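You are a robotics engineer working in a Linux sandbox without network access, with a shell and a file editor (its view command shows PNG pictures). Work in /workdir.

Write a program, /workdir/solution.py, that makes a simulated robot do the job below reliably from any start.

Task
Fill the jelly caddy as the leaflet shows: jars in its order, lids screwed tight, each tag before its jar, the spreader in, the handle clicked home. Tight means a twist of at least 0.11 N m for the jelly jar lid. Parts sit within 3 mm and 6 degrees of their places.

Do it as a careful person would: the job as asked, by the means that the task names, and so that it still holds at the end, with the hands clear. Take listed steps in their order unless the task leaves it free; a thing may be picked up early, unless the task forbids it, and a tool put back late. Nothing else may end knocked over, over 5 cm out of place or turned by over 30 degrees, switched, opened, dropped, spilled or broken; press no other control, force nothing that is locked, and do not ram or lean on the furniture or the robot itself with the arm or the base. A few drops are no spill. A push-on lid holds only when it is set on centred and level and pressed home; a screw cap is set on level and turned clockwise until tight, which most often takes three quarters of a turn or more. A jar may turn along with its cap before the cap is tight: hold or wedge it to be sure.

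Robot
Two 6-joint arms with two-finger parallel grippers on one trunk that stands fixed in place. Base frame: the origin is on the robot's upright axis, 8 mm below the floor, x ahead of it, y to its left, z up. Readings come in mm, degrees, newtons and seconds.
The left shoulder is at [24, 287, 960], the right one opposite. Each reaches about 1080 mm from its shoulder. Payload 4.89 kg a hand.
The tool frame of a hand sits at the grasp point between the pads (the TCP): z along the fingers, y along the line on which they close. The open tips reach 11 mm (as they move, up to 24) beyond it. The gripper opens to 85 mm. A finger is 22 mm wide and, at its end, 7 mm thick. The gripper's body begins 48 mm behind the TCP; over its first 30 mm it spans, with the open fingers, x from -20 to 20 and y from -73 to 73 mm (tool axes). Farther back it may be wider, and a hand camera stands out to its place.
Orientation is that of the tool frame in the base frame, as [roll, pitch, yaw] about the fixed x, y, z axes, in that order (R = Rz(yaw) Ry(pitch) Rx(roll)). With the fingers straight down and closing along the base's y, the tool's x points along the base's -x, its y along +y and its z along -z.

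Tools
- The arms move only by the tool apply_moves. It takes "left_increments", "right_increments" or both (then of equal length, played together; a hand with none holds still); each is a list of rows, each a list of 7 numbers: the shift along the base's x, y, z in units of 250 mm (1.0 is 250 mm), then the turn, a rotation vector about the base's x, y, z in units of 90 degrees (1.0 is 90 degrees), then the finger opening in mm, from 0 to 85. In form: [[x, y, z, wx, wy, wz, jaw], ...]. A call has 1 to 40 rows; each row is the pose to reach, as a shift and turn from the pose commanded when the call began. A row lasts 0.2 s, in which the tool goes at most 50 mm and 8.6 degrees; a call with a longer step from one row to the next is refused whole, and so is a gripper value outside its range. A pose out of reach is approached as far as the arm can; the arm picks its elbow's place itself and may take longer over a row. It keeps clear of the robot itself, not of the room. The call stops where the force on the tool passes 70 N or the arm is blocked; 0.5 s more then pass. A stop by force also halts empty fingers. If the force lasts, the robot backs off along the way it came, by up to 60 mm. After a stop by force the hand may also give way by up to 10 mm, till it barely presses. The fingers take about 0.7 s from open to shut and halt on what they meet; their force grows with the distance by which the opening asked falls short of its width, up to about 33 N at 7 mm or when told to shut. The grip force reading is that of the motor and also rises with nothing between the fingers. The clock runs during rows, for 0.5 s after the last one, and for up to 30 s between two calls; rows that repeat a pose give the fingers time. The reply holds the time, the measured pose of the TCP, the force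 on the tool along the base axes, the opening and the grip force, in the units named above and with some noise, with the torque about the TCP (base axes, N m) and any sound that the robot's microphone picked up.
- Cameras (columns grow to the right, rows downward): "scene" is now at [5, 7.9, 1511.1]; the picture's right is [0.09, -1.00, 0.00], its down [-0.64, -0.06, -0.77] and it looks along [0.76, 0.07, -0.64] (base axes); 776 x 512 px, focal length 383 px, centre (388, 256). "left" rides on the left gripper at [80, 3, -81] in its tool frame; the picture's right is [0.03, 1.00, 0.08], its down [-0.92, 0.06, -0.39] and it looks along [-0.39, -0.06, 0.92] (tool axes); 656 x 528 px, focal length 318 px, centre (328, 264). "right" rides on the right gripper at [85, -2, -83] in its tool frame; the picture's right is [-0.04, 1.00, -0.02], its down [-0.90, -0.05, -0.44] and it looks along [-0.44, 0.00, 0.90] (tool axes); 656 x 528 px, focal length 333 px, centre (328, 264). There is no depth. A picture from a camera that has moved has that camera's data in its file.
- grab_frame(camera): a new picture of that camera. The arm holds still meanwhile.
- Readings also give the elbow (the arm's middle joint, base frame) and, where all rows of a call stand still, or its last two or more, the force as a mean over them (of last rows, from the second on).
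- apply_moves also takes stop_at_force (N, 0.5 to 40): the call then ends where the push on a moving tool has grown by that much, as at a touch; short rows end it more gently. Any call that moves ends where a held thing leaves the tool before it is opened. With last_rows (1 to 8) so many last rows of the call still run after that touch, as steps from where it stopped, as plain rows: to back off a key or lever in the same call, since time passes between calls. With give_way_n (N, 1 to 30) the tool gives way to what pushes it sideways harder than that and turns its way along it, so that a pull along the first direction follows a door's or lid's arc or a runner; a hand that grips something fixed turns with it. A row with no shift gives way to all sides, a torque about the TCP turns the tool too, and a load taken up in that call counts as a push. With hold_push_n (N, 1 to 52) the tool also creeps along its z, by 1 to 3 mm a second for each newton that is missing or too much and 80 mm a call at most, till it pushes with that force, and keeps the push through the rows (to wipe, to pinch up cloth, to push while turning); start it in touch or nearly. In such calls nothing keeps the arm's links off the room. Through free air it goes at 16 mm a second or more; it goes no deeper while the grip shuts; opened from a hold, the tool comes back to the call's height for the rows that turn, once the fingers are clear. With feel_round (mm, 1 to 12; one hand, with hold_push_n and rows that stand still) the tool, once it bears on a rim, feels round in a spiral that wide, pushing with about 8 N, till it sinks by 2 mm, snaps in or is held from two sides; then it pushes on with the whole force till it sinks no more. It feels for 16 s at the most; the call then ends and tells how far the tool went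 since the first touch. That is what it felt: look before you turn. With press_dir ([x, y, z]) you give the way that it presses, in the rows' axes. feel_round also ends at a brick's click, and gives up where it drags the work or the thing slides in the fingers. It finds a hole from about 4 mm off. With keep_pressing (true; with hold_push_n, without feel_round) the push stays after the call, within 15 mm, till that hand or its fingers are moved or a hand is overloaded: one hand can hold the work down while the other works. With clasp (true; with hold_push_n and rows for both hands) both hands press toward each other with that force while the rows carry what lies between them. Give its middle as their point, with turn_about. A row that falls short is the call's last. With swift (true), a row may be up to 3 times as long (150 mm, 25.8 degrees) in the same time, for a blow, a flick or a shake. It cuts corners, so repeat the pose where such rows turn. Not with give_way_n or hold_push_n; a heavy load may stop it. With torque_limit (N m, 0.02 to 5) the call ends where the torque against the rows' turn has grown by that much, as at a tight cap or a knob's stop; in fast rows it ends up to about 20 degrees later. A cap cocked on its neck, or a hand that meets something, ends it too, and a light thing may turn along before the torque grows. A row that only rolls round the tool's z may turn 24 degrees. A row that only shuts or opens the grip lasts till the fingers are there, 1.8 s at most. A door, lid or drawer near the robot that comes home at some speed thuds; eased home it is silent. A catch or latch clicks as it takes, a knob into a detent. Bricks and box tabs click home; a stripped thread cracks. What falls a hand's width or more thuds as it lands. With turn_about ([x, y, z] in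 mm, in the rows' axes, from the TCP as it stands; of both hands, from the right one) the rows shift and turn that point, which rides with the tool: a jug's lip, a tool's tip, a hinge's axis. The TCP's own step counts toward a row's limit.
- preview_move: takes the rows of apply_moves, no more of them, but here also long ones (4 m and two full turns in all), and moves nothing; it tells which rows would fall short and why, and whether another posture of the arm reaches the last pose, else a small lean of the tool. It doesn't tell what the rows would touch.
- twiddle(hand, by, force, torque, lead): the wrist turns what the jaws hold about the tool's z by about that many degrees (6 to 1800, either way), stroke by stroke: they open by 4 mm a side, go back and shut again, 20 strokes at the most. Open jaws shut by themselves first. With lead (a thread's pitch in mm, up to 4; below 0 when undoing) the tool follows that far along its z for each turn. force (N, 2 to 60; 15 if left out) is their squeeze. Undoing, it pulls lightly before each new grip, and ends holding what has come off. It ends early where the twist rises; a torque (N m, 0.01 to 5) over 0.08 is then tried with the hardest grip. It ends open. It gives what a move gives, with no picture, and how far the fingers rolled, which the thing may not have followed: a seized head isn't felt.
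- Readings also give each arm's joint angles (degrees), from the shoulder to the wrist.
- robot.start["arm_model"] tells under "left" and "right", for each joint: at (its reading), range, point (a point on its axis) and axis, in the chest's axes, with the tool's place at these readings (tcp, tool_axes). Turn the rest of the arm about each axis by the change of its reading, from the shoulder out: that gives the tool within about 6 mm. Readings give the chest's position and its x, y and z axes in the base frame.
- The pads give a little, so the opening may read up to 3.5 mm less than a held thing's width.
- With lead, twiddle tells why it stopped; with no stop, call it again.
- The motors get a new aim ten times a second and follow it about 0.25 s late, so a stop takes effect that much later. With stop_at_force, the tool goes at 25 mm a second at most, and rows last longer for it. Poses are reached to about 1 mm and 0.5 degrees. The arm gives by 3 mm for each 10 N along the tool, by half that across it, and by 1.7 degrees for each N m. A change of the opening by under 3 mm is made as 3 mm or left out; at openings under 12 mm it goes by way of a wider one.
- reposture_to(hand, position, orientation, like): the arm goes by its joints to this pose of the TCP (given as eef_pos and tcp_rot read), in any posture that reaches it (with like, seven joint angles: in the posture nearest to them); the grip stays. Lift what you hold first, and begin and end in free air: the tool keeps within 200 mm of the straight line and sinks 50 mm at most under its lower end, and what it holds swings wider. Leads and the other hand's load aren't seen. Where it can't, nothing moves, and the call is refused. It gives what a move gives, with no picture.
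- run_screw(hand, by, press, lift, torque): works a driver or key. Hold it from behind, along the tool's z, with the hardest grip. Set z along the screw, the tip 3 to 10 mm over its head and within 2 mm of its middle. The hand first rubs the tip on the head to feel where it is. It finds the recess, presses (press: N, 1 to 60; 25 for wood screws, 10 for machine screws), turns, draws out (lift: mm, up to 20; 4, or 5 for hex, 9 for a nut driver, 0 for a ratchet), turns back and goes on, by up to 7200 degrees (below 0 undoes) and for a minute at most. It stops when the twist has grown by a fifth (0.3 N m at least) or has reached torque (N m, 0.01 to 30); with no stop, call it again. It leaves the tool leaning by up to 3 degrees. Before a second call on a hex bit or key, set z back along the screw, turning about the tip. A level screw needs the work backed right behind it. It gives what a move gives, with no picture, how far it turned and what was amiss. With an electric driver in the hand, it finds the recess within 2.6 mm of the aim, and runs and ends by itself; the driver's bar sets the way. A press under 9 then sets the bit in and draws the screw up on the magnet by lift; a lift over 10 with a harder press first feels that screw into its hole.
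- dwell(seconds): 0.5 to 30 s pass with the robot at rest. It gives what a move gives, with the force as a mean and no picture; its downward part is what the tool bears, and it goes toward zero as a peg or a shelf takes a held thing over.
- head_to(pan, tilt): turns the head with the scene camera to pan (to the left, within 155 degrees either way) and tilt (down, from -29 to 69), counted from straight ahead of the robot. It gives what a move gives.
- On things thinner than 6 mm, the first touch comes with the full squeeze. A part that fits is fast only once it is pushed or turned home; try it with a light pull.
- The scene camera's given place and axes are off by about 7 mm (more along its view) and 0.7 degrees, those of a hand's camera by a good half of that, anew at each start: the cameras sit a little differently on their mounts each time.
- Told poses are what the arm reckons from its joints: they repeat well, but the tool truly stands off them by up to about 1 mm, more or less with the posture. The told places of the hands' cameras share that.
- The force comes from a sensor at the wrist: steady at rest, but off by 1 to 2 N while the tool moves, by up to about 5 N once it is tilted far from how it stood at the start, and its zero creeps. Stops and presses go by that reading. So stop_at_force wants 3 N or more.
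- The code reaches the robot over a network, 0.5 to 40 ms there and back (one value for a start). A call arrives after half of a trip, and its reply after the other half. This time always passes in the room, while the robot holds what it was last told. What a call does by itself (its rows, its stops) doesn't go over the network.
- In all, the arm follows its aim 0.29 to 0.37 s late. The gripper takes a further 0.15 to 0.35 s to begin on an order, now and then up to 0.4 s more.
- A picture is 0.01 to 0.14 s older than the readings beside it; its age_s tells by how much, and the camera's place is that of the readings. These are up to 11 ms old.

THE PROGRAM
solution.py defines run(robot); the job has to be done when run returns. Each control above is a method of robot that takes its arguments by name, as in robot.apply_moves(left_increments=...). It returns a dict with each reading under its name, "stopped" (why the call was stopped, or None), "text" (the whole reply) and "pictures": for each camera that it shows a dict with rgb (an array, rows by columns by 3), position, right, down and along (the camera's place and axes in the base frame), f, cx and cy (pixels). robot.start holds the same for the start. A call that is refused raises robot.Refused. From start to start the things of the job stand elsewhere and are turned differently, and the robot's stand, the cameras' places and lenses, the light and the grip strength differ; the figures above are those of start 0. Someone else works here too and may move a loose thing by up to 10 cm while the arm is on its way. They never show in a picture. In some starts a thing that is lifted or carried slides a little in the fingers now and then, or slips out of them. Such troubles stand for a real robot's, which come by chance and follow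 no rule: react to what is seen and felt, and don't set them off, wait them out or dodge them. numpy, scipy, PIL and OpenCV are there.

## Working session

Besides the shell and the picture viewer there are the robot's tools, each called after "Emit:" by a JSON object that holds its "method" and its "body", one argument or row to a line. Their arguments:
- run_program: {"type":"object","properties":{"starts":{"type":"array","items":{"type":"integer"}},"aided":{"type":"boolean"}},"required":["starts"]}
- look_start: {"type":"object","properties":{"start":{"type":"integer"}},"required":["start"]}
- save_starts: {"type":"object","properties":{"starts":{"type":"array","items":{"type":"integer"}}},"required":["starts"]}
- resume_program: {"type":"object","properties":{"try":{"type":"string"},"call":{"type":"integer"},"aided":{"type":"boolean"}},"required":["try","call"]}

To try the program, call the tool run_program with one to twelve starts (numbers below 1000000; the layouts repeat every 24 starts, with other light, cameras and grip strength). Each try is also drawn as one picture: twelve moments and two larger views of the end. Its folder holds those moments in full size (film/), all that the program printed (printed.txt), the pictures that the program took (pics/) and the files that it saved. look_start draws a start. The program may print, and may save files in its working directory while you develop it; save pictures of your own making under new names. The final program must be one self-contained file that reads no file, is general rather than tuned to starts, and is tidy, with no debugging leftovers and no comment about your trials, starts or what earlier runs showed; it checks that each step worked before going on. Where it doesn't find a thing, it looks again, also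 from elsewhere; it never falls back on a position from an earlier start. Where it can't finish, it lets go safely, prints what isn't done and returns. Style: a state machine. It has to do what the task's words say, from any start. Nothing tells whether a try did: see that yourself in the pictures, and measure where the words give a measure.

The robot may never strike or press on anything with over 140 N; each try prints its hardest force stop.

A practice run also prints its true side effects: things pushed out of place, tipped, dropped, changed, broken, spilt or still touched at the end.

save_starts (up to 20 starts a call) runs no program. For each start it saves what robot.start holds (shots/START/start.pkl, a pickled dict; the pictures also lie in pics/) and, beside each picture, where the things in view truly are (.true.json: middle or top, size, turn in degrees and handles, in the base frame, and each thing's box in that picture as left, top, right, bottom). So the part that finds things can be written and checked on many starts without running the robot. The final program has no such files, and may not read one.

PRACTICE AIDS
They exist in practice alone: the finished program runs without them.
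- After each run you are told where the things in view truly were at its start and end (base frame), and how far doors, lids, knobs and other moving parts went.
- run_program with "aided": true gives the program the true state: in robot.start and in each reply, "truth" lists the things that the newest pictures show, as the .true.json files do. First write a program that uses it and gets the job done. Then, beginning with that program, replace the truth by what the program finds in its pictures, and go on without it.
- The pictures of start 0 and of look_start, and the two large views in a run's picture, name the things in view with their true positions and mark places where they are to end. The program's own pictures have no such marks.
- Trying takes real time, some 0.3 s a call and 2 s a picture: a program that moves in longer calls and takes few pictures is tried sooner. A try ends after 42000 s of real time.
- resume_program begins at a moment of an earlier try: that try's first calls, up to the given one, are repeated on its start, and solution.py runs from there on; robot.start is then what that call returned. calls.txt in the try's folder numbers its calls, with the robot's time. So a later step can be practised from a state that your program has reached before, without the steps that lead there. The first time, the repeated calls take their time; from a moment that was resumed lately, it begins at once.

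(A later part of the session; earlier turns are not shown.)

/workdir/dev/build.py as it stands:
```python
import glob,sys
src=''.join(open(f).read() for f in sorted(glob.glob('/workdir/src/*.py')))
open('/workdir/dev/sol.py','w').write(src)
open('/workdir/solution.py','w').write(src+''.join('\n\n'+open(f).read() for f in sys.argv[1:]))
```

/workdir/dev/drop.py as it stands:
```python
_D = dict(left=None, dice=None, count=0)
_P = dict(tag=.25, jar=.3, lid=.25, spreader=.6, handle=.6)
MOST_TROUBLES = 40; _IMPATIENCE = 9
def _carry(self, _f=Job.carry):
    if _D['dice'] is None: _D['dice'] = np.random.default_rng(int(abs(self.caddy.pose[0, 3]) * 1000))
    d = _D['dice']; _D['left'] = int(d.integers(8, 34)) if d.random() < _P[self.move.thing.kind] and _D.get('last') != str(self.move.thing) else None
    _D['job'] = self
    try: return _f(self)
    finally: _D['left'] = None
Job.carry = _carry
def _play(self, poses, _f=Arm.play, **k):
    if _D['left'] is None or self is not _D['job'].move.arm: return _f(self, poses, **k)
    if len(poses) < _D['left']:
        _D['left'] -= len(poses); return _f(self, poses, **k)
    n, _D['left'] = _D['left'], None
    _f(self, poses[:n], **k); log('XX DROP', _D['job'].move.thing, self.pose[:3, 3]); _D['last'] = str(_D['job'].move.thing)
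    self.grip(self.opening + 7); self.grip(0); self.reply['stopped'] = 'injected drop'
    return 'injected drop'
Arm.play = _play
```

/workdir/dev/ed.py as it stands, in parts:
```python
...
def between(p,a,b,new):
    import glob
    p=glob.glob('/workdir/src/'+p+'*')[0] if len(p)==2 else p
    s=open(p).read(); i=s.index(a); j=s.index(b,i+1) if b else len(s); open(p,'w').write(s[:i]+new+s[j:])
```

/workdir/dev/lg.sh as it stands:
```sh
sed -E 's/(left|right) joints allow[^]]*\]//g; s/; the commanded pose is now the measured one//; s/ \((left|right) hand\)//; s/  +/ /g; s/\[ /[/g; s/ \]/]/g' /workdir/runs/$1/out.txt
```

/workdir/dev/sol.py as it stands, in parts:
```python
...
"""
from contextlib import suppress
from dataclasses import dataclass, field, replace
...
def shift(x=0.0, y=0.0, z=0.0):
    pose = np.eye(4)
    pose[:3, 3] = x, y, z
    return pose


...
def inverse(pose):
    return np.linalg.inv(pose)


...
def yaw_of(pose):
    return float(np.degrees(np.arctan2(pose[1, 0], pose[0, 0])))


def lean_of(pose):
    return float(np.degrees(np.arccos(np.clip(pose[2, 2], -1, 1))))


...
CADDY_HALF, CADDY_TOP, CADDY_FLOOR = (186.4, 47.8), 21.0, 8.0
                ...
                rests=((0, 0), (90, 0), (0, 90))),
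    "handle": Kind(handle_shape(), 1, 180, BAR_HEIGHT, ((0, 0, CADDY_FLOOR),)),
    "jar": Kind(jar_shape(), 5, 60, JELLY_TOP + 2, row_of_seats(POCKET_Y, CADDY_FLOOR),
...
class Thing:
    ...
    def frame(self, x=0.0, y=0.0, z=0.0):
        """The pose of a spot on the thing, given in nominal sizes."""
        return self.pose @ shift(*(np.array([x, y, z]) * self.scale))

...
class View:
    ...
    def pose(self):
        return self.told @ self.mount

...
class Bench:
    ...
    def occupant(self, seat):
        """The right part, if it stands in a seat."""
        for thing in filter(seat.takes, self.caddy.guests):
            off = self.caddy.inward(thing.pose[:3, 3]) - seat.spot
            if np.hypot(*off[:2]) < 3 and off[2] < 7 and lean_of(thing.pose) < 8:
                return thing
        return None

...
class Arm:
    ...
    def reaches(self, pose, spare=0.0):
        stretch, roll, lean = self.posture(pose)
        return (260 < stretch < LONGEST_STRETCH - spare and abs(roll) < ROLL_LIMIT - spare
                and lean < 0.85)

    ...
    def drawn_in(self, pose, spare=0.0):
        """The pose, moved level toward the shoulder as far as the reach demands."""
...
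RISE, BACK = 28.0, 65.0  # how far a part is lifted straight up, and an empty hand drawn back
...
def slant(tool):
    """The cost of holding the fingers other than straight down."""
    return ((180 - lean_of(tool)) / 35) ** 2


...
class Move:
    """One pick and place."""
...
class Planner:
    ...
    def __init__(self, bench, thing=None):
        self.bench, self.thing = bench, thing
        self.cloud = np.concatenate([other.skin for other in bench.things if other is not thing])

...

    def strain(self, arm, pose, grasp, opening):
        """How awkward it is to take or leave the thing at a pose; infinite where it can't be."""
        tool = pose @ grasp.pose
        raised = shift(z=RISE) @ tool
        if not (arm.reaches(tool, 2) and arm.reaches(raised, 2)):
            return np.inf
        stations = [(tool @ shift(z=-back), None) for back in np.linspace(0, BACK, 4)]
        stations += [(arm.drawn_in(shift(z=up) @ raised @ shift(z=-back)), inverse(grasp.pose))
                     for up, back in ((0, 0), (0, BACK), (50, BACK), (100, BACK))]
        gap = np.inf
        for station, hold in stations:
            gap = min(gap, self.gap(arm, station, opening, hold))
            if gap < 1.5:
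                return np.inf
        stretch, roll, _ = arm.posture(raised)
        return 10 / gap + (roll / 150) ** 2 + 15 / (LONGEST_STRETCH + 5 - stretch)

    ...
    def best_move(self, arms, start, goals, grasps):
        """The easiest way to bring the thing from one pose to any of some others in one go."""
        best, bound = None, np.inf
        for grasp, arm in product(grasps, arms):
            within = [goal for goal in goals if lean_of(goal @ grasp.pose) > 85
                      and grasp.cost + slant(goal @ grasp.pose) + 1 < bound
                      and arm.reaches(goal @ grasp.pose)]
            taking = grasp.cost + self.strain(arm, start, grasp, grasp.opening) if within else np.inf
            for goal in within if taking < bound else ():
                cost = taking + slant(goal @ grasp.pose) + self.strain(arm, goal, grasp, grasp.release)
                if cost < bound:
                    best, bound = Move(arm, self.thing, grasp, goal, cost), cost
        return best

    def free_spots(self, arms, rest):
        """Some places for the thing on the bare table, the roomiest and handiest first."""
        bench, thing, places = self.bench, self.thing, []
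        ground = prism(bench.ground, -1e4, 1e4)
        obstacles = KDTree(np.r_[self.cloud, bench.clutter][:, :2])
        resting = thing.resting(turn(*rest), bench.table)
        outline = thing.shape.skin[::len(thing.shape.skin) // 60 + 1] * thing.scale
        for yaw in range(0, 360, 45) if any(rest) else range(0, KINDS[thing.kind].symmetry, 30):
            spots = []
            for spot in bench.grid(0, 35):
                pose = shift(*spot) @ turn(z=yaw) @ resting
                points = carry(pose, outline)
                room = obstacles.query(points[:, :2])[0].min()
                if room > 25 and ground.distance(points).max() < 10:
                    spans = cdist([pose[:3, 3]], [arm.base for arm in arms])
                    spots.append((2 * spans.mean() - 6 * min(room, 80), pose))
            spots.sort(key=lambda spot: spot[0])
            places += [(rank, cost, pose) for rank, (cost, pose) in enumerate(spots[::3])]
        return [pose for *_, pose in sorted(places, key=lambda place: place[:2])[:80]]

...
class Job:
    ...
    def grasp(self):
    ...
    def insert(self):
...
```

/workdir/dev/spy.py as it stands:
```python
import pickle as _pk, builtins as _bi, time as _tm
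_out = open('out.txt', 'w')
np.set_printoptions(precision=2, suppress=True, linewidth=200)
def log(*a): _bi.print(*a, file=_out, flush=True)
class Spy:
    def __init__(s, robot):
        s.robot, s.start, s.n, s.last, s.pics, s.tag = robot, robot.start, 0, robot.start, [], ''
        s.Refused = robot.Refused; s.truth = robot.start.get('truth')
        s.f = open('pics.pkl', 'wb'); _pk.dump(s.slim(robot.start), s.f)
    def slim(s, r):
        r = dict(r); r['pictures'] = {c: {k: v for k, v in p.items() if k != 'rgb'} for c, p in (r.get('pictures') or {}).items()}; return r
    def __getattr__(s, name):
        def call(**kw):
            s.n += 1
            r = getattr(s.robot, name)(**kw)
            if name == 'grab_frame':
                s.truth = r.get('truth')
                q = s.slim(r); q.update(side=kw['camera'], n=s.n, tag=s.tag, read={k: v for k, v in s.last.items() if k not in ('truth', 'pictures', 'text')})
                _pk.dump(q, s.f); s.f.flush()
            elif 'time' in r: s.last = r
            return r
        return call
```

View /workdir/v/a.png

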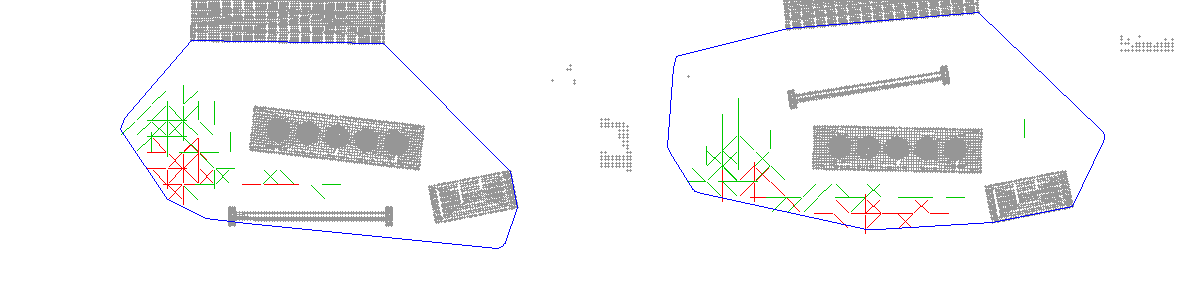

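```bash
cd /workdir && cat > /tmp/e.py <<'E'
import sys; sys.path.insert(0,'dev'); from ed import *
between('60','    def strain(','''        gap = np.inf
        for station''','''    def strain(self, arm, pose, grasp, opening):
        """How awkward it is to take or leave the thing at a pose; infinite where it can't be."""
        tool = pose @ grasp.pose
        case = arm, opening, (tool.round(2) + 0.0).tobytes()
        if case not in self.strains:
            self.strains[case] = self.try_out(arm, tool, inverse(grasp.pose), opening)
        return self.strains[case]

    def try_out(self, arm, tool, held, opening):
        raised = shift(z=RISE) @ tool
        if lean_of(tool) < 85 or not (arm.reaches(tool, 2) and arm.reaches(raised, 2)):
            return np.inf
        stations = [(tool @ shift(z=-back), None) for back in np.linspace(0, BACK, 4)]
        stations += [(arm.drawn_in(shift(z=up) @ raised @ shift(z=-back)), held)
                     for up, back in ((0, 0), (0, BACK), (50, BACK), (100, BACK))]
''')
sub('60','''        self.bench, self.thing = bench, thing
''','''        self.bench, self.thing, self.strains = bench, thing, {}
''')
between('60','''        for grasp, arm in product(grasps, arms):
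            within''','''    def free_spots''','''        for grasp, arm in product(grasps, arms):
            if grasp.cost > bound:
                break
            taking = grasp.cost + self.strain(arm, start, grasp, grasp.opening)
            for goal in goals if taking < bound else ():
                cost = taking + slant(goal @ grasp.pose)
                cost += self.strain(arm, goal, grasp, grasp.release) if cost < bound else 0
                if cost < bound:
                    best, bound = Move(arm, self.thing, grasp, goal, cost), cost - 0.2
        return best

''')
sub('10','''    return float(np.degrees(np.arccos(np.clip(pose[2, 2], -1, 1))))''','''    return math.degrees(math.acos(min(max(pose[2, 2], -1), 1)))''')
sub('10','''    return float(np.degrees(np.arctan2(pose[1, 0], pose[0, 0])))''','''    return math.degrees(math.atan2(pose[1, 0], pose[0, 0]))''')
sub('10','from contextlib','import math\nfrom contextlib')
sub('dev/t19.py',"    name=f'","    for s in J.seats:\n        if s.kind=='lid' and B.occupant(s): B.occupant(s).pose=B.caddy.frame(*s.spot)@shift(z=-3.5)\n    name=f'")
E
python3 /tmp/e.py && python3 dev/build.py && cd dev && (OMP_NUM_THREADS=1 timeout 570 python3 -u t19.py 1 spreader,spreader,handle 15 > /tmp/a.txt 2>&1 & OMP_NUM_THREADS=1 timeout 570 python3 -u t19.py 2 tag,lid,jar 18 > /tmp/b.txt 2>&1; wait; cat /tmp/a.txt /tmp/b.txt)
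```

```text
1_1 m11_18 the spreader [ 851. -378.  727.] h0 gap64 | sR w22 60>30:11 1s
1_2 /m7_18 the spreader [ 891. -557.  724.] h0 gap56 | sR w23 0>0*l90:13, sR w23 45>45:10 9s
1_3 m11_19 the handle [637. -62. 741.] h0 gap47 | hR w17 18>75:7 1s
1_4 /m7_18 the spreader [ 802. -563.  724.] h0 gap-2 | sR w23 0>0*l90:14, sR w23 45>45:10 11s
1_5 m11_18 the spreader [ 756. -422.  743.] h16 gap2 | sR w9 15>15*l90:19, sL w22 60>30:12 10s
1_6 /m7_19 the handle [949. -69. 738.] h0 gap2 | FAIL 1s
1_7 m24_17 the spreader [ 775. -326.  736.] h0 gap-2 | sR w22 0>0*l90:15, sL w22 45>45:11 8s
1_8 m11_18 the spreader [ 949. -291.  727.] h0 gap35 | sR w9 15>15*l90:19, sL w22 60>30:12 6s
1_9 /m7_19 the handle [ 988. -148.  738.] h0 gap15 | FAIL 1s
1_10 m11_18 the spreader [ 744. -415.  743.] h16 gap2 | sR w22 60>30:16 1s
1_11 /m7_18 the spreader [ 877. -343.  724.] h0 gap20 | sR w23 0>0*l90:14, sR w23 45>45:10 8s
1_12 /m7_19 the handle [1005. -143.  738.] h0 gap11 | hR w17 18>75:8 0s
1_13 m24_17 the spreader [ 869. -242.  736.] h0 gap47 | sR w22 0>0*l90:14, sR w22 45>45:11 12s
1_14 m24_17 the spreader [ 768. -376.  736.] h0 gap-2 | sR w22 45>45:11 1s
1_15 m11_15 the handle [707. -34. 741.] h0 gap30 | lL w41 40>40*l0:9, lR w41 0>0:3, sR w6 0>0:2, FAIL 9s
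2_1 m24_05 the mint tag [ 731. -319.  751.] h16 gap2 | tR w34 60>30*l90:21, tR w5 45>45:8 30s
2_2 /m7_13 the lid [718. 123. 727.] h0 gap52 | lR w42 30>60*l90:171, lR w42 60>30*l0:9, lR w42 0>0:2 100s
2_3 m24_06 the grape jar [697. 135. 755.] h0 gap49 | jL w36 30>60*l0:7, jL w43 0>0:3 22s
2_4 /m7_02 the cherry tag [ 744. -412.  740.] h16 gap2 | tR w43 45>45*l0:13, tR w5 0>0:2 21s
2_5 m24_15 the lid [771. 329. 739.] h0 gap108 | lL w41 45>45*l90:166, lL w41 30>60*l0:10, lL w41 0>0:2 78s
2_6 m24_06 the grape jar [706. 142. 755.] h0 gap37 | jL w36 33>60*l0:9, jL w43 0>0:3 21s
2_7 m11_03 the cherry tag [663. -24. 727.] h0 gap41 | tL w42 45>45*l0:11, tR w5 0>0:3 31s
2_8 m24_15 the lid [741. 311. 739.] h0 gap102 | lL w41 45>45*l90:167, lL w41 30>60*l0:10, lL w41 0>0:2 74s
2_9 /m7_08 the lemon jar [767. 184. 744.] h0 gap19 | jL w38 47>45*l0:7, jR w45 10>10:2 19s
2_10 m11_04 the peach tag [ 743. -163.  727.] h0 gap27 | tR w42 0>0*l90:160, tR w42 30>60*l0:10, tR w5 10>10:3 73s
```

```bash
cd /workdir && cat > /tmp/e.py <<'E'
import sys; sys.path.insert(0,'dev'); from ed import *
sub('20','''BAR_HEIGHT, ((0, 0, CADDY_FLOOR),)),''','''BAR_HEIGHT, ((0, 0, CADDY_FLOOR),),
                   rests=((0, 0), (93, 0))),''')
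E
python3 /tmp/e.py && python3 dev/build.py && cd dev && (OMP_NUM_THREADS=1 timeout 570 python3 -u t19.py 3 handle 8 > /tmp/a.txt 2>&1 & OMP_NUM_THREADS=1 timeout 570 python3 -u t19.py 4 handle 8 > /tmp/b.txt 2>&1; wait; cat /tmp/a.txt /tmp/b.txt)
```

```text
3_1 m11_19 the handle [670.   9. 741.] h0 gap68 | hR w17 18>75:7 1s
3_2 m11_15 the handle [890. -78. 762.] h21 gap2 | lL w41 40>40*l0:15, lR w41 0>0:3, sR w6 0>0:2, FAIL 7s
3_3 m24_18 the handle [967. -10. 750.] h0 gap34 | hR w17 20>20*l93:11, hL w17 18>75:7 4s
3_4 m11_15 the handle [984. -67. 741.] h0 gap0 | lL w41 40>40*l0:10, lR w41 0>0:3, sR w6 0>0:2, hR w17 20>20*l93:13, hL w17 18>75:7 8s
3_5 m11_15 the handle [697.   3. 741.] h0 gap21 | lL w41 40>40*l0:9, lR w41 0>0:3, sR w6 0>0:2, hR w17 18>75:7 7s
3_6 m11_19 the handle [699.  70. 741.] h0 gap56 | hR w17 18>75:7 1s
3_7 m24_18 the handle [961.  60. 750.] h0 gap30 | FAIL 0s
3_8 /m7_19 the handle [962. -78. 738.] h0 gap-0 | FAIL 0s
4_1 m11_19 the handle [816. -78. 762.] h21 gap1 | hR w17 48>45:6 2s
4_2 m11_15 the handle [701.  29. 741.] h0 gap24 | lL w41 40>40*l0:10, lR w41 0>0:3, sR w6 0>0:2, hL w17 18>75:10 6s
4_3 /m7_19 the handle [805. -99. 759.] h22 gap2 | hR w17 48>45:9 2s
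4_4 m11_19 the handle [672. -20. 741.] h0 gap34 | hR w17 18>75:7 1s
4_5 m11_15 the handle [973. -33. 741.] h0 gap7 | lL w41 40>40*l0:9, lR w41 0>0:3, sR w6 0>0:2, FAIL 5s
4_6 m11_19 the handle [ 670. -102.  741.] h0 gap5 | hR w17 18>75:7 1s
4_7 m11_15 the handle [678. -16. 741.] h0 gap14 | lL w41 40>40*l0:10, lR w41 0>0:3, sR w6 0>0:2, hR w17 18>75:7 7s
4_8 /m7_19 the handle [978. -96. 738.] h0 gap9 | FAIL 2s
```

```bash
cd /workdir && sed -i 's/d.integers(8, 34)/d.choice([d.integers(3, 8), d.integers(8, 45)], p=[.35,.65])/; s/_P = dict(.*/_P = dict(tag=.2, jar=.25, lid=.25, spreader=.5, handle=.5)/' dev/drop.py && python3 dev/build.py dev/spy.py dev/watch.py dev/drop.py
```

```text
(no output)
```

Emit:
{"method": "run_program", "body": {
  "starts": [72,73,74,75,76,77,79,80],
  "aided": true
}}

```text
start 72: the program ran to its end; ended at 2400 s after 975 calls; force stops 0; side effects: none; picture: runs/015_start72/film.png
truly, at the start (base frame, mm): jelly caddy middle [821.0, 6.0, 744.0], turned -91.0 degrees; grape jelly jar middle [709.0, 123.0, 763.0], turned 5.0 degrees; grape tag middle [737.0, -280.0, 756.0], turned -79.0 degrees; cherry jelly jar middle [666.0, 62.0, 763.0], turned -179.0 degrees; cherry tag middle [685.0, -233.0, 756.0], turned -79.0 degrees; peach jelly jar middle [859.0, 255.0, 763.0], turned -69.0 degrees; peach tag middle [727.0, -225.0, 756.0], turned -79.0 degrees; lemon jelly jar middle [826.0, 487.0, 763.0], turned -63.0 degrees; lemon tag middle [696.0, -288.0, 756.0], turned 101.0 degrees; mint jelly jar middle [1008.0, 474.0, 763.0], turned 77.0 degrees; mint tag middle [707.0, -343.0, 756.0], turned -79.0 degrees; wooden spreader middle [748.0, -335.0, 782.0], turned 101.0 degrees; jelly jar lid middle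 [838.0, -236.0, 739.0], turned 167.0 degrees; jelly jar lid middle [679.0, -125.0, 739.0], turned -109.0 degrees; jelly jar lid middle [848.0, -429.0, 739.0], turned -15.0 degrees; jelly jar lid middle [746.0, 441.0, 739.0], turned 54.0 degrees
truly, at the end (base frame, mm): jelly caddy middle [822.0, 6.0, 744.0], turned -91.0 degrees; grape jelly jar middle [828.0, 134.0, 771.0], turned -34.0 degrees; grape tag middle [788.0, 135.0, 758.0], turned -91.0 degrees; cherry jelly jar middle [827.0, 70.0, 771.0], turned 86.0 degrees; cherry tag middle [786.0, 71.0, 758.0], turned -91.0 degrees; peach jelly jar middle [825.0, 6.0, 771.0], turned -154.0 degrees; peach tag middle [785.0, 7.0, 758.0], turned -91.0 degrees; lemon jelly jar middle [824.0, -58.0, 771.0], turned -34.0 degrees; lemon tag middle [783.0, -57.0, 758.0], turned 89.0 degrees; mint jelly jar middle [822.0, -122.0, 771.0], turned 86.0 degrees; mint tag middle [781.0, -120.0, 758.0], turned -91.0 degrees; wooden spreader middle [859.0, -91.0, 784.0], turned -91.0 degrees; jelly jar lid middle [824.0, -58.0, 799.0], turned -135.0 degrees; jelly jar lid middle [822.0, -122.0, 799.0], turned -70.0 degrees; jelly jar lid middle [825.0, 6.0, 798.0], turned 105.0 degrees; jelly jar lid middle [828.0, 134.0, 798.0], turned 31.0 degrees
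The leaflet shows: grape, cherry, peach, lemon, mint
CARRY: the right arm did not arrive: injected drop
CARRY: the left arm did not arrive: injected drop
CARRY: the right arm did not arrive: injected drop
CARRY: the right arm did not arrive: injected drop
CARRY: the left arm did not arrive: injected drop
CHOOSE: no grasp brings the handle to its seat
CHOOSE: no grasp brings the handle to its seat
CHOOSE: no grasp brings the handle to its seat
CHOOSE: no grasp brings the handle to its seat
Not done: the handle

start 73: the program ran to its end; ended at 3108 s after 1230 calls; force stops 0; side effects: none; picture: runs/015_start73/film.png
truly, at the start (base frame, mm): jelly caddy middle [668.0, 60.0, 729.0], turned -81.0 degrees; grape jelly jar middle [820.0, 28.0, 750.0], turned 73.0 degrees; grape tag middle [832.0, -243.0, 742.0], turned -98.0 degrees; cherry jelly jar middle [772.0, 380.0, 750.0], turned 36.0 degrees; cherry tag middle [780.0, -296.0, 742.0], turned 82.0 degrees; peach jelly jar middle [960.0, 460.0, 750.0], turned 75.0 degrees; peach tag middle [788.0, -237.0, 742.0], turned 82.0 degrees; lemon jelly jar middle [832.0, 261.0, 750.0], turned -7.0 degrees; lemon tag middle [824.0, -302.0, 742.0], turned 82.0 degrees; mint jelly jar middle [942.0, 299.0, 750.0], turned -119.0 degrees; mint tag middle [772.0, -354.0, 742.0], turned -98.0 degrees; wooden spreader middle [816.0, -360.0, 769.0], turned 82.0 degrees; jelly jar lid middle [693.0, -287.0, 724.0], turned -173.0 degrees; jelly jar lid middle [981.0, -125.0, 724.0], turned -125.0 degrees; jelly jar lid middle [915.0, -378.0, 724.0], turned -34.0 degrees; jelly jar lid middle [773.0, 508.0, 724.0], turned -40.0 degrees
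truly, at the end (base frame, mm): jelly caddy middle [669.0, 60.0, 729.0], turned -81.0 degrees; grape jelly jar middle [651.0, 193.0, 758.0], turned -24.0 degrees; grape tag middle [609.0, 187.0, 744.0], turned -81.0 degrees; cherry jelly jar middle [661.0, 127.0, 758.0], turned 36.0 degrees; cherry tag middle [619.0, 120.0, 744.0], turned 98.0 degrees; peach jelly jar middle [672.0, 61.0, 758.0], turned -24.0 degrees; peach tag middle [630.0, 54.0, 744.0], turned 99.0 degrees; lemon jelly jar middle [682.0, -6.0, 758.0], turned -24.0 degrees; lemon tag middle [639.0, -12.0, 744.0], turned 99.0 degrees; mint jelly jar middle [692.0, -72.0, 758.0], turned 156.0 degrees; mint tag middle [650.0, -79.0, 744.0], turned -81.0 degrees; wooden spreader middle [725.0, -33.0, 771.0], turned -81.0 degrees; jelly jar lid middle [692.0, -72.0, 787.0], turned -177.0 degrees; jelly jar lid middle [672.0, 61.0, 787.0], turned -128.0 degrees; jelly jar lid middle [682.0, -6.0, 787.0], turned -75.0 degrees; jelly jar lid middle [661.0, 127.0, 787.0], turned -39.0 degrees
The leaflet shows: grape, cherry, peach, lemon, mint
CARRY: the right arm did not arrive: injected drop
CARRY: the right arm did not arrive: injected drop
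CARRY: the mint jar slipped out of the fingers
CARRY: the left arm did not arrive: injected drop
CARRY: the peach jar could not be lifted: injected drop
CARRY: the peach jar could not be lifted: stopped in row 7 (left hand): the held thing left the tool; the commanded pose is now the measured one
CARRY: the lid could not be lifted: injected drop
CARRY: the left arm did not arrive: stopped in row 10 (left hand): the held thing left the tool; the commanded pose is now the measured one
CARRY: the right arm did not arrive: injected drop
The caddy is filled.

start 74: the program ran to its end; ended at 3119 s after 1213 calls; force stops 0; side effects: none; picture: runs/015_start74/film.png
truly, at the start (base frame, mm): jelly caddy middle [805.0, 126.0, 731.0], turned -81.0 degrees; grape jelly jar middle [563.0, 358.0, 752.0], turned -164.0 degrees; grape tag middle [704.0, -267.0, 744.0], turned 141.0 degrees; cherry jelly jar middle [677.0, 123.0, 752.0], turned 98.0 degrees; cherry tag middle [778.0, -270.0, 744.0], turned 141.0 degrees; peach jelly jar middle [587.0, 550.0, 752.0], turned 161.0 degrees; peach tag middle [796.0, -342.0, 744.0], turned 141.0 degrees; lemon jelly jar middle [906.0, 394.0, 752.0], turned 122.0 degrees; lemon tag middle [750.0, -304.0, 744.0], turned 141.0 degrees; mint jelly jar middle [678.0, 426.0, 752.0], turned -31.0 degrees; mint tag middle [732.0, -233.0, 744.0], turned 141.0 degrees; wooden spreader middle [824.0, -308.0, 772.0], turned 141.0 degrees; jelly jar lid middle [1006.0, -219.0, 726.0], turned 117.0 degrees; jelly jar lid middle [729.0, -109.0, 726.0], turned 113.0 degrees; jelly jar lid middle [677.0, -143.0, 726.0], turned 126.0 degrees; jelly jar lid middle [595.0, 255.0, 726.0], turned 74.0 degrees
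truly, at the end (base frame, mm): jelly caddy middle [805.0, 125.0, 731.0], turned -81.0 degrees; grape jelly jar middle [787.0, 258.0, 760.0], turned 96.0 degrees; grape tag middle [745.0, 251.0, 746.0], turned 99.0 degrees; cherry jelly jar middle [797.0, 192.0, 760.0], turned 96.0 degrees; cherry tag middle [756.0, 186.0, 746.0], turned -81.0 degrees; peach jelly jar middle [808.0, 126.0, 760.0], turned 36.0 degrees; peach tag middle [766.0, 119.0, 746.0], turned -81.0 degrees; lemon jelly jar middle [818.0, 60.0, 760.0], turned 36.0 degrees; lemon tag middle [776.0, 54.0, 746.0], turned 99.0 degrees; mint jelly jar middle [828.0, -6.0, 760.0], turned -24.0 degrees; mint tag middle [787.0, -13.0, 746.0], turned -81.0 degrees; wooden spreader middle [862.0, 33.0, 774.0], turned -81.0 degrees; jelly jar lid middle [828.0, -6.0, 789.0], turned 53.0 degrees; jelly jar lid middle [808.0, 126.0, 789.0], turned 40.0 degrees; jelly jar lid middle [818.0, 60.0, 789.0], turned -2.0 degrees; jelly jar lid middle [797.0, 192.0, 789.0], turned 10.0 degrees
The leaflet shows: grape, cherry, peach, lemon, mint
CARRY: the lemon tag could not be lifted: injected drop
INSERT: the lemon tag does not go into its seat
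CARRY: the left arm did not arrive: injected drop
CARRY: the lid could not be lifted: injected drop
CARRY: the left arm did not arrive: stopped in row 17 (left hand): the held thing left the tool; the commanded pose is now the measured one
CARRY: the spreader could not be lifted: injected drop
The caddy is filled.

start 75: the program ran to its end; ended at 1358 s after 528 calls; force stops 0; side effects: none; picture: runs/015_start75/film.png
truly, at the start (base frame, mm): jelly caddy middle [743.0, -144.0, 730.0], turned -94.0 degrees; grape jelly jar middle [1030.0, 146.0, 750.0], turned -158.0 degrees; grape tag middle [724.0, -479.0, 742.0], turned -87.0 degrees; cherry jelly jar middle [712.0, 107.0, 750.0], turned 78.0 degrees; cherry tag middle [721.0, -423.0, 742.0], turned -87.0 degrees; peach jelly jar middle [848.0, 112.0, 750.0], turned 40.0 degrees; peach tag middle [685.0, -537.0, 742.0], turned 93.0 degrees; lemon jelly jar middle [713.0, 208.0, 750.0], turned -155.0 degrees; lemon tag middle [682.0, -481.0, 742.0], turned 93.0 degrees; mint jelly jar middle [919.0, 279.0, 750.0], turned -47.0 degrees; mint tag middle [679.0, -425.0, 742.0], turned 93.0 degrees; wooden spreader middle [727.0, -535.0, 769.0], turned 93.0 degrees; jelly jar lid middle [771.0, -633.0, 726.0], turned 51.0 degrees; jelly jar lid middle [944.0, -394.0, 726.0], turned 94.0 degrees; jelly jar lid middle [878.0, -450.0, 726.0], turned 148.0 degrees; jelly jar lid middle [1008.0, -146.0, 726.0], turned -70.0 degrees
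truly, at the end (base frame, mm): jelly caddy middle [743.0, -144.0, 730.0], turned -94.0 degrees; grape jelly jar middle [1030.0, 146.0, 750.0], turned -158.0 degrees; grape tag middle [714.0, -15.0, 744.0], turned 86.0 degrees; cherry jelly jar middle [712.0, 107.0, 750.0], turned 78.0 degrees; cherry tag middle [709.0, -79.0, 744.0], turned -94.0 degrees; peach jelly jar middle [848.0, 112.0, 750.0], turned 40.0 degrees; peach tag middle [684.0, -515.0, 742.0], turned 93.0 degrees; lemon jelly jar middle [713.0, 208.0, 750.0], turned -155.0 degrees; lemon tag middle [701.0, -205.0, 744.0], turned -93.0 degrees; mint jelly jar middle [919.0, 279.0, 750.0], turned -47.0 degrees; mint tag middle [697.0, -269.0, 744.0], turned 86.0 degrees; wooden spreader middle [726.0, -513.0, 769.0], turned 92.0 degrees; jelly jar lid middle [771.0, -633.0, 726.0], turned 51.0 degrees; jelly jar lid middle [944.0, -394.0, 726.0], turned 94.0 degrees; jelly jar lid middle [878.0, -450.0, 726.0], turned 148.0 degrees; jelly jar lid middle [1008.0, -146.0, 726.0], turned -70.0 degrees
The leaflet shows: grape, cherry, peach, lemon, mint
CARRY: the peach tag could not be lifted: injected drop
GRASP: the fingers missed the peach tag
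GRASP: the fingers missed the peach tag
SURVEY: not all found: tag
SURVEY: not all found: tag
SURVEY: not all found: tag
SURVEY: not all found: tag
Not done: the peach tag, the grape jar, the cherry jar, the peach jar, the lemon jar, the mint jar, the grape lid, the cherry lid, the peach lid, the lemon lid, the mint lid, the spreader, the handle

start 76: the program ran to its end; ended at 1924 s after 726 calls; force stops 0; side effects: none; picture: runs/015_start76/film.png
truly, at the start (base frame, mm): jelly caddy middle [777.0, -9.0, 741.0], turned 82.0 degrees; grape jelly jar middle [688.0, 356.0, 761.0], turned -167.0 degrees; grape tag middle [770.0, -431.0, 753.0], turned 110.0 degrees; cherry jelly jar middle [780.0, 261.0, 761.0], turned -77.0 degrees; cherry tag middle [749.0, -375.0, 753.0], turned -70.0 degrees; peach jelly jar middle [832.0, 352.0, 761.0], turned 74.0 degrees; peach tag middle [728.0, -319.0, 753.0], turned 110.0 degrees; lemon jelly jar middle [666.0, 168.0, 761.0], turned 37.0 degrees; lemon tag middle [791.0, -359.0, 753.0], turned -70.0 degrees; mint jelly jar middle [658.0, -48.0, 761.0], turned 49.0 degrees; mint tag middle [770.0, -304.0, 753.0], turned 110.0 degrees; wooden spreader middle [812.0, -415.0, 781.0], turned 110.0 degrees; jelly jar lid middle [662.0, -240.0, 736.0], turned 30.0 degrees; jelly jar lid middle [878.0, -367.0, 736.0], turned -110.0 degrees; jelly jar lid middle [980.0, -251.0, 736.0], turned 126.0 degrees; jelly jar lid middle [955.0, 267.0, 736.0], turned -56.0 degrees
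truly, at the end (base frame, mm): jelly caddy middle [778.0, -7.0, 741.0], turned 82.0 degrees; grape jelly jar middle [756.0, -140.0, 769.0], turned -161.0 degrees; grape tag middle [798.0, -146.0, 755.0], turned 82.0 degrees; cherry jelly jar middle [765.0, -74.0, 769.0], turned -161.0 degrees; cherry tag middle [807.0, -79.0, 755.0], turned 82.0 degrees; peach jelly jar middle [775.0, -7.0, 769.0], turned -41.0 degrees; peach tag middle [817.0, -13.0, 755.0], turned -98.0 degrees; lemon jelly jar middle [785.0, 60.0, 769.0], turned 19.0 degrees; lemon tag middle [827.0, 54.0, 755.0], turned 82.0 degrees; mint jelly jar middle [794.0, 126.0, 769.0], turned -41.0 degrees; mint tag middle [837.0, 120.0, 755.0], turned -98.0 degrees; wooden spreader middle [751.0, 99.0, 783.0], turned -98.0 degrees; jelly jar lid middle [756.0, -140.0, 798.0], turned 63.0 degrees; jelly jar lid middle [765.0, -74.0, 798.0], turned 18.0 degrees; jelly jar lid middle [775.0, -7.0, 798.0], turned 86.0 degrees; jelly jar lid middle [785.0, 60.0, 798.0], turned -58.0 degrees
The leaflet shows: grape, cherry, peach, lemon, mint
GRASP: the fingers missed the lid
CARRY: the right arm did not arrive: injected drop
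The caddy is filled.

start 77: the program ran to its end; ended at 2126 s after 800 calls; force stops 0; side effects: none; picture: runs/015_start77/film.png
truly, at the start (base frame, mm): jelly caddy middle [815.0, -27.0, 741.0], turned -92.0 degrees; grape jelly jar middle [731.0, 291.0, 761.0], turned -47.0 degrees; grape tag middle [734.0, -313.0, 753.0], turned -77.0 degrees; cherry jelly jar middle [691.0, 14.0, 761.0], turned 99.0 degrees; cherry tag middle [747.0, -371.0, 753.0], turned -77.0 degrees; peach jelly jar middle [872.0, 291.0, 761.0], turned -2.0 degrees; peach tag middle [790.0, -361.0, 753.0], turned -77.0 degrees; lemon jelly jar middle [686.0, 132.0, 761.0], turned -7.0 degrees; lemon tag middle [760.0, -428.0, 753.0], turned -77.0 degrees; mint jelly jar middle [656.0, 250.0, 761.0], turned 3.0 degrees; mint tag middle [777.0, -303.0, 753.0], turned 103.0 degrees; wooden spreader middle [804.0, -418.0, 781.0], turned 103.0 degrees; jelly jar lid middle [704.0, -104.0, 736.0], turned -18.0 degrees; jelly jar lid middle [1017.0, -131.0, 736.0], turned 60.0 degrees; jelly jar lid middle [944.0, -301.0, 736.0], turned 21.0 degrees; jelly jar lid middle [793.0, 421.0, 736.0], turned 73.0 degrees
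truly, at the end (base frame, mm): jelly caddy middle [817.0, -27.0, 741.0], turned -92.0 degrees; grape jelly jar middle [825.0, 106.0, 769.0], turned -35.0 degrees; grape tag middle [783.0, 108.0, 755.0], turned 88.0 degrees; cherry jelly jar middle [822.0, 40.0, 769.0], turned 85.0 degrees; cherry tag middle [780.0, 41.0, 755.0], turned 88.0 degrees; peach jelly jar middle [820.0, -27.0, 769.0], turned -95.0 degrees; peach tag middle [778.0, -25.0, 755.0], turned 88.0 degrees; lemon jelly jar middle [817.0, -94.0, 769.0], turned 25.0 degrees; lemon tag middle [775.0, -92.0, 755.0], turned -92.0 degrees; mint jelly jar middle [814.0, -161.0, 769.0], turned -35.0 degrees; mint tag middle [772.0, -159.0, 755.0], turned -92.0 degrees; wooden spreader middle [854.0, -129.0, 783.0], turned -92.0 degrees; jelly jar lid middle [817.0, -94.0, 798.0], turned 60.0 degrees; jelly jar lid middle [820.0, -27.0, 798.0], turned 106.0 degrees; jelly jar lid middle [814.0, -161.0, 798.0], turned -1.0 degrees; jelly jar lid middle [825.0, 106.0, 798.0], turned 93.0 degrees
The leaflet shows: grape, cherry, peach, lemon, mint
CARRY: the right arm did not arrive: injected drop
CARRY: the mint jar could not be lifted: injected drop
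GRASP: the fingers missed the lid
The caddy is filled.

start 79: the program ran to its end; ended at 2482 s after 966 calls; force stops 0; side effects: none; picture: runs/015_start79/film.png
truly, at the start (base frame, mm): jelly caddy middle [827.0, -114.0, 732.0], turned -94.0 degrees; grape jelly jar middle [1104.0, 187.0, 752.0], turned 178.0 degrees; grape tag middle [724.0, -549.0, 745.0], turned 90.0 degrees; cherry jelly jar middle [961.0, 157.0, 752.0], turned -62.0 degrees; cherry tag middle [769.0, -431.0, 745.0], turned 90.0 degrees; peach jelly jar middle [797.0, 328.0, 752.0], turned 158.0 degrees; peach tag middle [769.0, -490.0, 745.0], turned 90.0 degrees; lemon jelly jar middle [759.0, 182.0, 752.0], turned 36.0 degrees; lemon tag middle [724.0, -490.0, 745.0], turned 90.0 degrees; mint jelly jar middle [695.0, 17.0, 752.0], turned 64.0 degrees; mint tag middle [725.0, -431.0, 745.0], turned 90.0 degrees; wooden spreader middle [768.0, -549.0, 772.0], turned 90.0 degrees; jelly jar lid middle [972.0, -572.0, 727.0], turned -64.0 degrees; jelly jar lid middle [661.0, -226.0, 727.0], turned 31.0 degrees; jelly jar lid middle [654.0, -567.0, 727.0], turned -52.0 degrees; jelly jar lid middle [925.0, 208.0, 727.0], turned -83.0 degrees
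truly, at the end (base frame, mm): jelly caddy middle [831.0, -128.0, 732.0], turned -94.0 degrees; grape jelly jar middle [844.0, 5.0, 760.0], turned -157.0 degrees; grape tag middle [801.0, 8.0, 747.0], turned 86.0 degrees; cherry jelly jar middle [839.0, -62.0, 760.0], turned -37.0 degrees; cherry tag middle [796.0, -58.0, 747.0], turned 86.0 degrees; peach jelly jar middle [834.0, -129.0, 760.0], turned -157.0 degrees; peach tag middle [791.0, -125.0, 747.0], turned 86.0 degrees; lemon jelly jar middle [828.0, -195.0, 760.0], turned 23.0 degrees; lemon tag middle [786.0, -192.0, 747.0], turned -95.0 degrees; mint jelly jar middle [823.0, -262.0, 760.0], turned 23.0 degrees; mint tag middle [781.0, -258.0, 747.0], turned -94.0 degrees; wooden spreader middle [864.0, -231.0, 774.0], turned -94.0 degrees; jelly jar lid middle [823.0, -262.0, 789.0], turned -164.0 degrees; jelly jar lid middle [828.0, -195.0, 789.0], turned -5.0 degrees; jelly jar lid middle [839.0, -62.0, 789.0], turned -74.0 degrees; jelly jar lid middle [844.0, 5.0, 789.0], turned -156.0 degrees
The leaflet shows: grape, cherry, peach, lemon, mint
CARRY: the right arm did not arrive: stopped in row 20 (right hand): the held thing left the tool; the commanded pose is now the measured one
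CARRY: the right arm did not arrive: injected drop
SURVEY: not all found: tag
CARRY: the lemon jar could not be lifted: injected drop
CARRY: the right arm did not arrive: injected drop
The caddy is filled.

start 80: the program ran to its end; ended at 2867 s after 1101 calls; force stops 0; side effects: none; picture: runs/015_start80/film.png
truly, at the start (base frame, mm): jelly caddy middle [768.0, 23.0, 737.0], turned 95.0 degrees; grape jelly jar middle [746.0, 286.0, 757.0], turned -176.0 degrees; grape tag middle [726.0, -246.0, 749.0], turned -82.0 degrees; cherry jelly jar middle [835.0, 439.0, 757.0], turned -147.0 degrees; cherry tag middle [734.0, -302.0, 749.0], turned 98.0 degrees; peach jelly jar middle [725.0, 539.0, 757.0], turned -130.0 degrees; peach tag middle [767.0, -240.0, 749.0], turned 98.0 degrees; lemon jelly jar middle [651.0, 353.0, 757.0], turned 19.0 degrees; lemon tag middle [776.0, -296.0, 749.0], turned 98.0 degrees; mint jelly jar middle [605.0, 179.0, 757.0], turned 22.0 degrees; mint tag middle [742.0, -357.0, 749.0], turned -82.0 degrees; wooden spreader middle [784.0, -351.0, 776.0], turned 98.0 degrees; jelly jar lid middle [857.0, -245.0, 733.0], turned 63.0 degrees; jelly jar lid middle [648.0, -51.0, 733.0], turned 143.0 degrees; jelly jar lid middle [971.0, -117.0, 733.0], turned -14.0 degrees; jelly jar lid middle [855.0, 305.0, 733.0], turned 141.0 degrees
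truly, at the end (base frame, mm): jelly caddy middle [768.0, 23.0, 737.0], turned 95.0 degrees; grape jelly jar middle [776.0, -104.0, 764.0], turned -148.0 degrees; grape tag middle [816.0, -100.0, 751.0], turned -85.0 degrees; cherry jelly jar middle [771.0, -40.0, 764.0], turned 92.0 degrees; peach jelly jar middle [765.0, 23.0, 764.0], turned 152.0 degrees; peach tag middle [805.0, 27.0, 751.0], turned 95.0 degrees; lemon jelly jar middle [759.0, 87.0, 764.0], turned -28.0 degrees; lemon tag middle [799.0, 90.0, 751.0], turned 95.0 degrees; mint jelly jar middle [754.0, 150.0, 764.0], turned 32.0 degrees; wooden spreader middle [720.0, 115.0, 777.0], turned -85.0 degrees; jelly jar lid middle [776.0, -104.0, 792.0], turned 98.0 degrees; jelly jar lid middle [759.0, 87.0, 792.0], turned -176.0 degrees; jelly jar lid middle [771.0, -40.0, 792.0], turned -39.0 degrees; jelly jar lid middle [754.0, 150.0, 792.0], turned 117.0 degrees; jelly jar lid middle [765.0, 23.0, 792.0], turned -18.0 degrees; caddy handle middle [768.0, 23.0, 798.0], turned -85.0 degrees
The leaflet shows: grape, cherry, peach, lemon, mint
CARRY: the cherry tag could not be lifted: injected drop
CARRY: the peach jar could not be lifted: injected drop
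CARRY: the grape jar could not be lifted: injected drop
CARRY: the mint jar could not be lifted: injected drop
CARRY: the cherry jar could not be lifted: injected drop
CARRY: the lid could not be lifted: injected drop
CARRY: the right arm did not arrive: injected drop
The caddy is filled.
```

```bash
cd /workdir; bash dev/lg.sh 015_start75 | awk '/XX DROP/{f=1} f' | grep -vE "^ [0-9]+ [lr] .* w85|the (lid|.* jar|leaflet|handle|caddy|(grape|cherry|lemon|mint) tag) \[" | cut -c1-150 | head -60; cat dev/near.py
```

```text
XX DROP the peach tag [685.1 -538.1 782.6]
 158 r [685.1 -538.1 782.6] r-26 w48.0 F [0.1 0.2 -0.4] T [-0.04 0.02 -0.01] 
 159 r [685.1 -538.2 782.9] r-26 w0.0 F [0.2 0.1 1.2] T [-0.1 0.04 0.01] 
!! TROUBLE carry 159 Trouble('the peach tag could not be lifted: injected drop')
 RECOVER @159 t=426
 160 r [685.1 -538.2 782.9] r-26 w0.0 F [0.2 0.1 1.1] T [-0.07 0.04 0.01] 
 161 r [685.3 -537.2 783.7] r-26 w8.0 F [-0.3 0.6 3.4] T [0.01 -0.01 0.02] 
 162 r [684.9 -538.1 847.5] r-26 w8.0 F [-0.3 0.1 0.] T [-0.02 -0.03 0.] 
 SURVEY @162 t=431
 163 r [430. -699.7 1080.] r-54 w8.0 F [-0.2 0.2 0.] T [-0.03 -0.02 0.01] 
 the holder [704.2 -478.8 719.8] 92 0
 the spreader [726.3 -512.8 726.7] -90 0
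 the peach tag [700.6 674.8 719.8] 83 0
 CHOOSE @220 t=550
== 220 the peach tag [701. 675. 737.] left tilt 10 w5 cost 4.0 -> the peach tag [706. -142. 728.] 1s
 OVERLOOK @220 t=550
 APPROACH @222 t=584
 223 l [699.1 660. 828.4] r-54 w17.6 F [-0.9 0.2 -0.4] T [-0.04 -0.1 -0.04] 
 fit the peach tag n=1 0.58 [0.39 -2.35 -0. -0. -0. 0.6]
 GRASP @224 t=589
 225 l [702.7 670.8 769.2] r-54 w17.6 F [-1.1 0. -0.3] T [0. -0.12 -0.03] 
 226 l [702.6 671.8 765.1] r-54 w17.6 F [-0.7 -0.1 -0.6] T [0.01 -0.06 -0.04] 
 227 l [702.6 671.8 765.1] r-54 w0.0 F [-0.9 -0.1 -0.4] T [0.01 -0.09 -0.04] 
!! TROUBLE grasp 227 Trouble('the fingers missed the peach tag')
 RECOVER @227 t=596
 228 l [702.6 671.8 765.1] r-54 w0.0 F [-0.7 0.1 -0.2] T [-0.02 -0.06 -0.03] 
 229 l [702.6 671.8 765.1] r-54 w8.0 F [-1. 0.1 -0.4] T [-0.02 -0.1 -0.04] 
 230 l [701.2 660.9 828.6] r-55 w8.0 F [-0.9 0.1 -1.2] T [0.01 -0.11 -0.04] 
 SURVEY @230 t=601
 231 l [429.9 700.3 1079.8] r54 w8.0 F [-0.2 -0.5 -1.] T [0.05 0.01 -0.02] 
 the holder [704.5 -478.7 719.8] 92 0
 the spreader [726.8 -512.7 726.7] -88 0
 the peach tag [718.7 -422.5 759.4] 93 179
 CHOOSE @288 t=717
== 288 the peach tag [719. -422. 743.] right tilt 135 w5 cost 13.3 -> stopover [682. 315. 740.] 10s
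 OVERLOOK @288 t=717
 APPROACH @290 t=750
 291 r [714. -350.2 811.1] r-81 w17.2 F [0.3 -1.2 3.1] T [0.37 0.08 0.02] 
 fit the peach tag n=1 0.65 [3.35 3.44 0.08 -0. -0.02 0.92]
 GRASP @292 t=756
 293 r [721.5 -389. 769.3] r-84 w17.2 F [0.2 -0.6 2.9] T [0.3 0.08 0.01] 
 294 r [720.7 -392.7 765.4] r-85 w17.2 F [0.1 -0.6 2.8] T [0.28 0.07 0.01] 
 295 r [720.7 -392.6 765.4] r-85 w0.0 F [0.1 -0.6 2.9] T [0.3 0.07 0.01] 
!! TROUBLE grasp 295 Trouble('the fingers missed the peach tag')
 RECOVER @295 t=763
 296 r [720.7 -392.6 765.4] r-85 w0.0 F [0.1 -0.5 2.9] T [0.29 0.07 0.01] 
 297 r [720.7 -392.6 765.4] r-85 w8.0 F [0.3 -0.7 2.9] T [0.31 0.09 -0.01] 
 298 r [718.2 -347.5 812.] r-80 w8.0 F [0. -1.1 2.3] T [0.3 0.04 0.02] 
 SURVEY @298 t=768
 299 r [429.8 -699.8 1080.] r-54 w8.0 F [-0.2 0.8 0.3] T [-0.14 -0.03 -0.02] 
!! TROUBLE survey 356 Trouble('not all found: tag')
 RECOVER @356 t=887
 SURVEY @356 t=887
!! TROUBLE survey 413 Trouble('not all found: tag')
 RECOVER @413 t=1034
 SURVEY @413 t=1034
!! TROUBLE survey 470 Trouble('not all found: tag')
 RECOVER @470 t=1178
 SURVEY @470 t=1178
!! TROUBLE survey 527 Trouble('not all found: tag')
"""near.py RUN:x,y,z ... crops of the last survey round a point"""
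from tools import *
ims=[]
for a in sys.argv[1:]:
    run,p,*n=a.split(':'); p=np.array(eval(p),float); S=states(run)
    n=[s[0] for s in S if s[1]=='survey' and (not n or s[0]>=int(n[0]))][0 if n else -1]; end=[s[0] for s in S if s[0]>n][0]
    J,views=job_at(run,n,'survey'); t=Thing('lid',shift(*p))
    ims+=[overlay(v,[],2,128,p) for v in closest_views(t,views(n,end),5)]
sheet(ims,'v/a.png',5)
```

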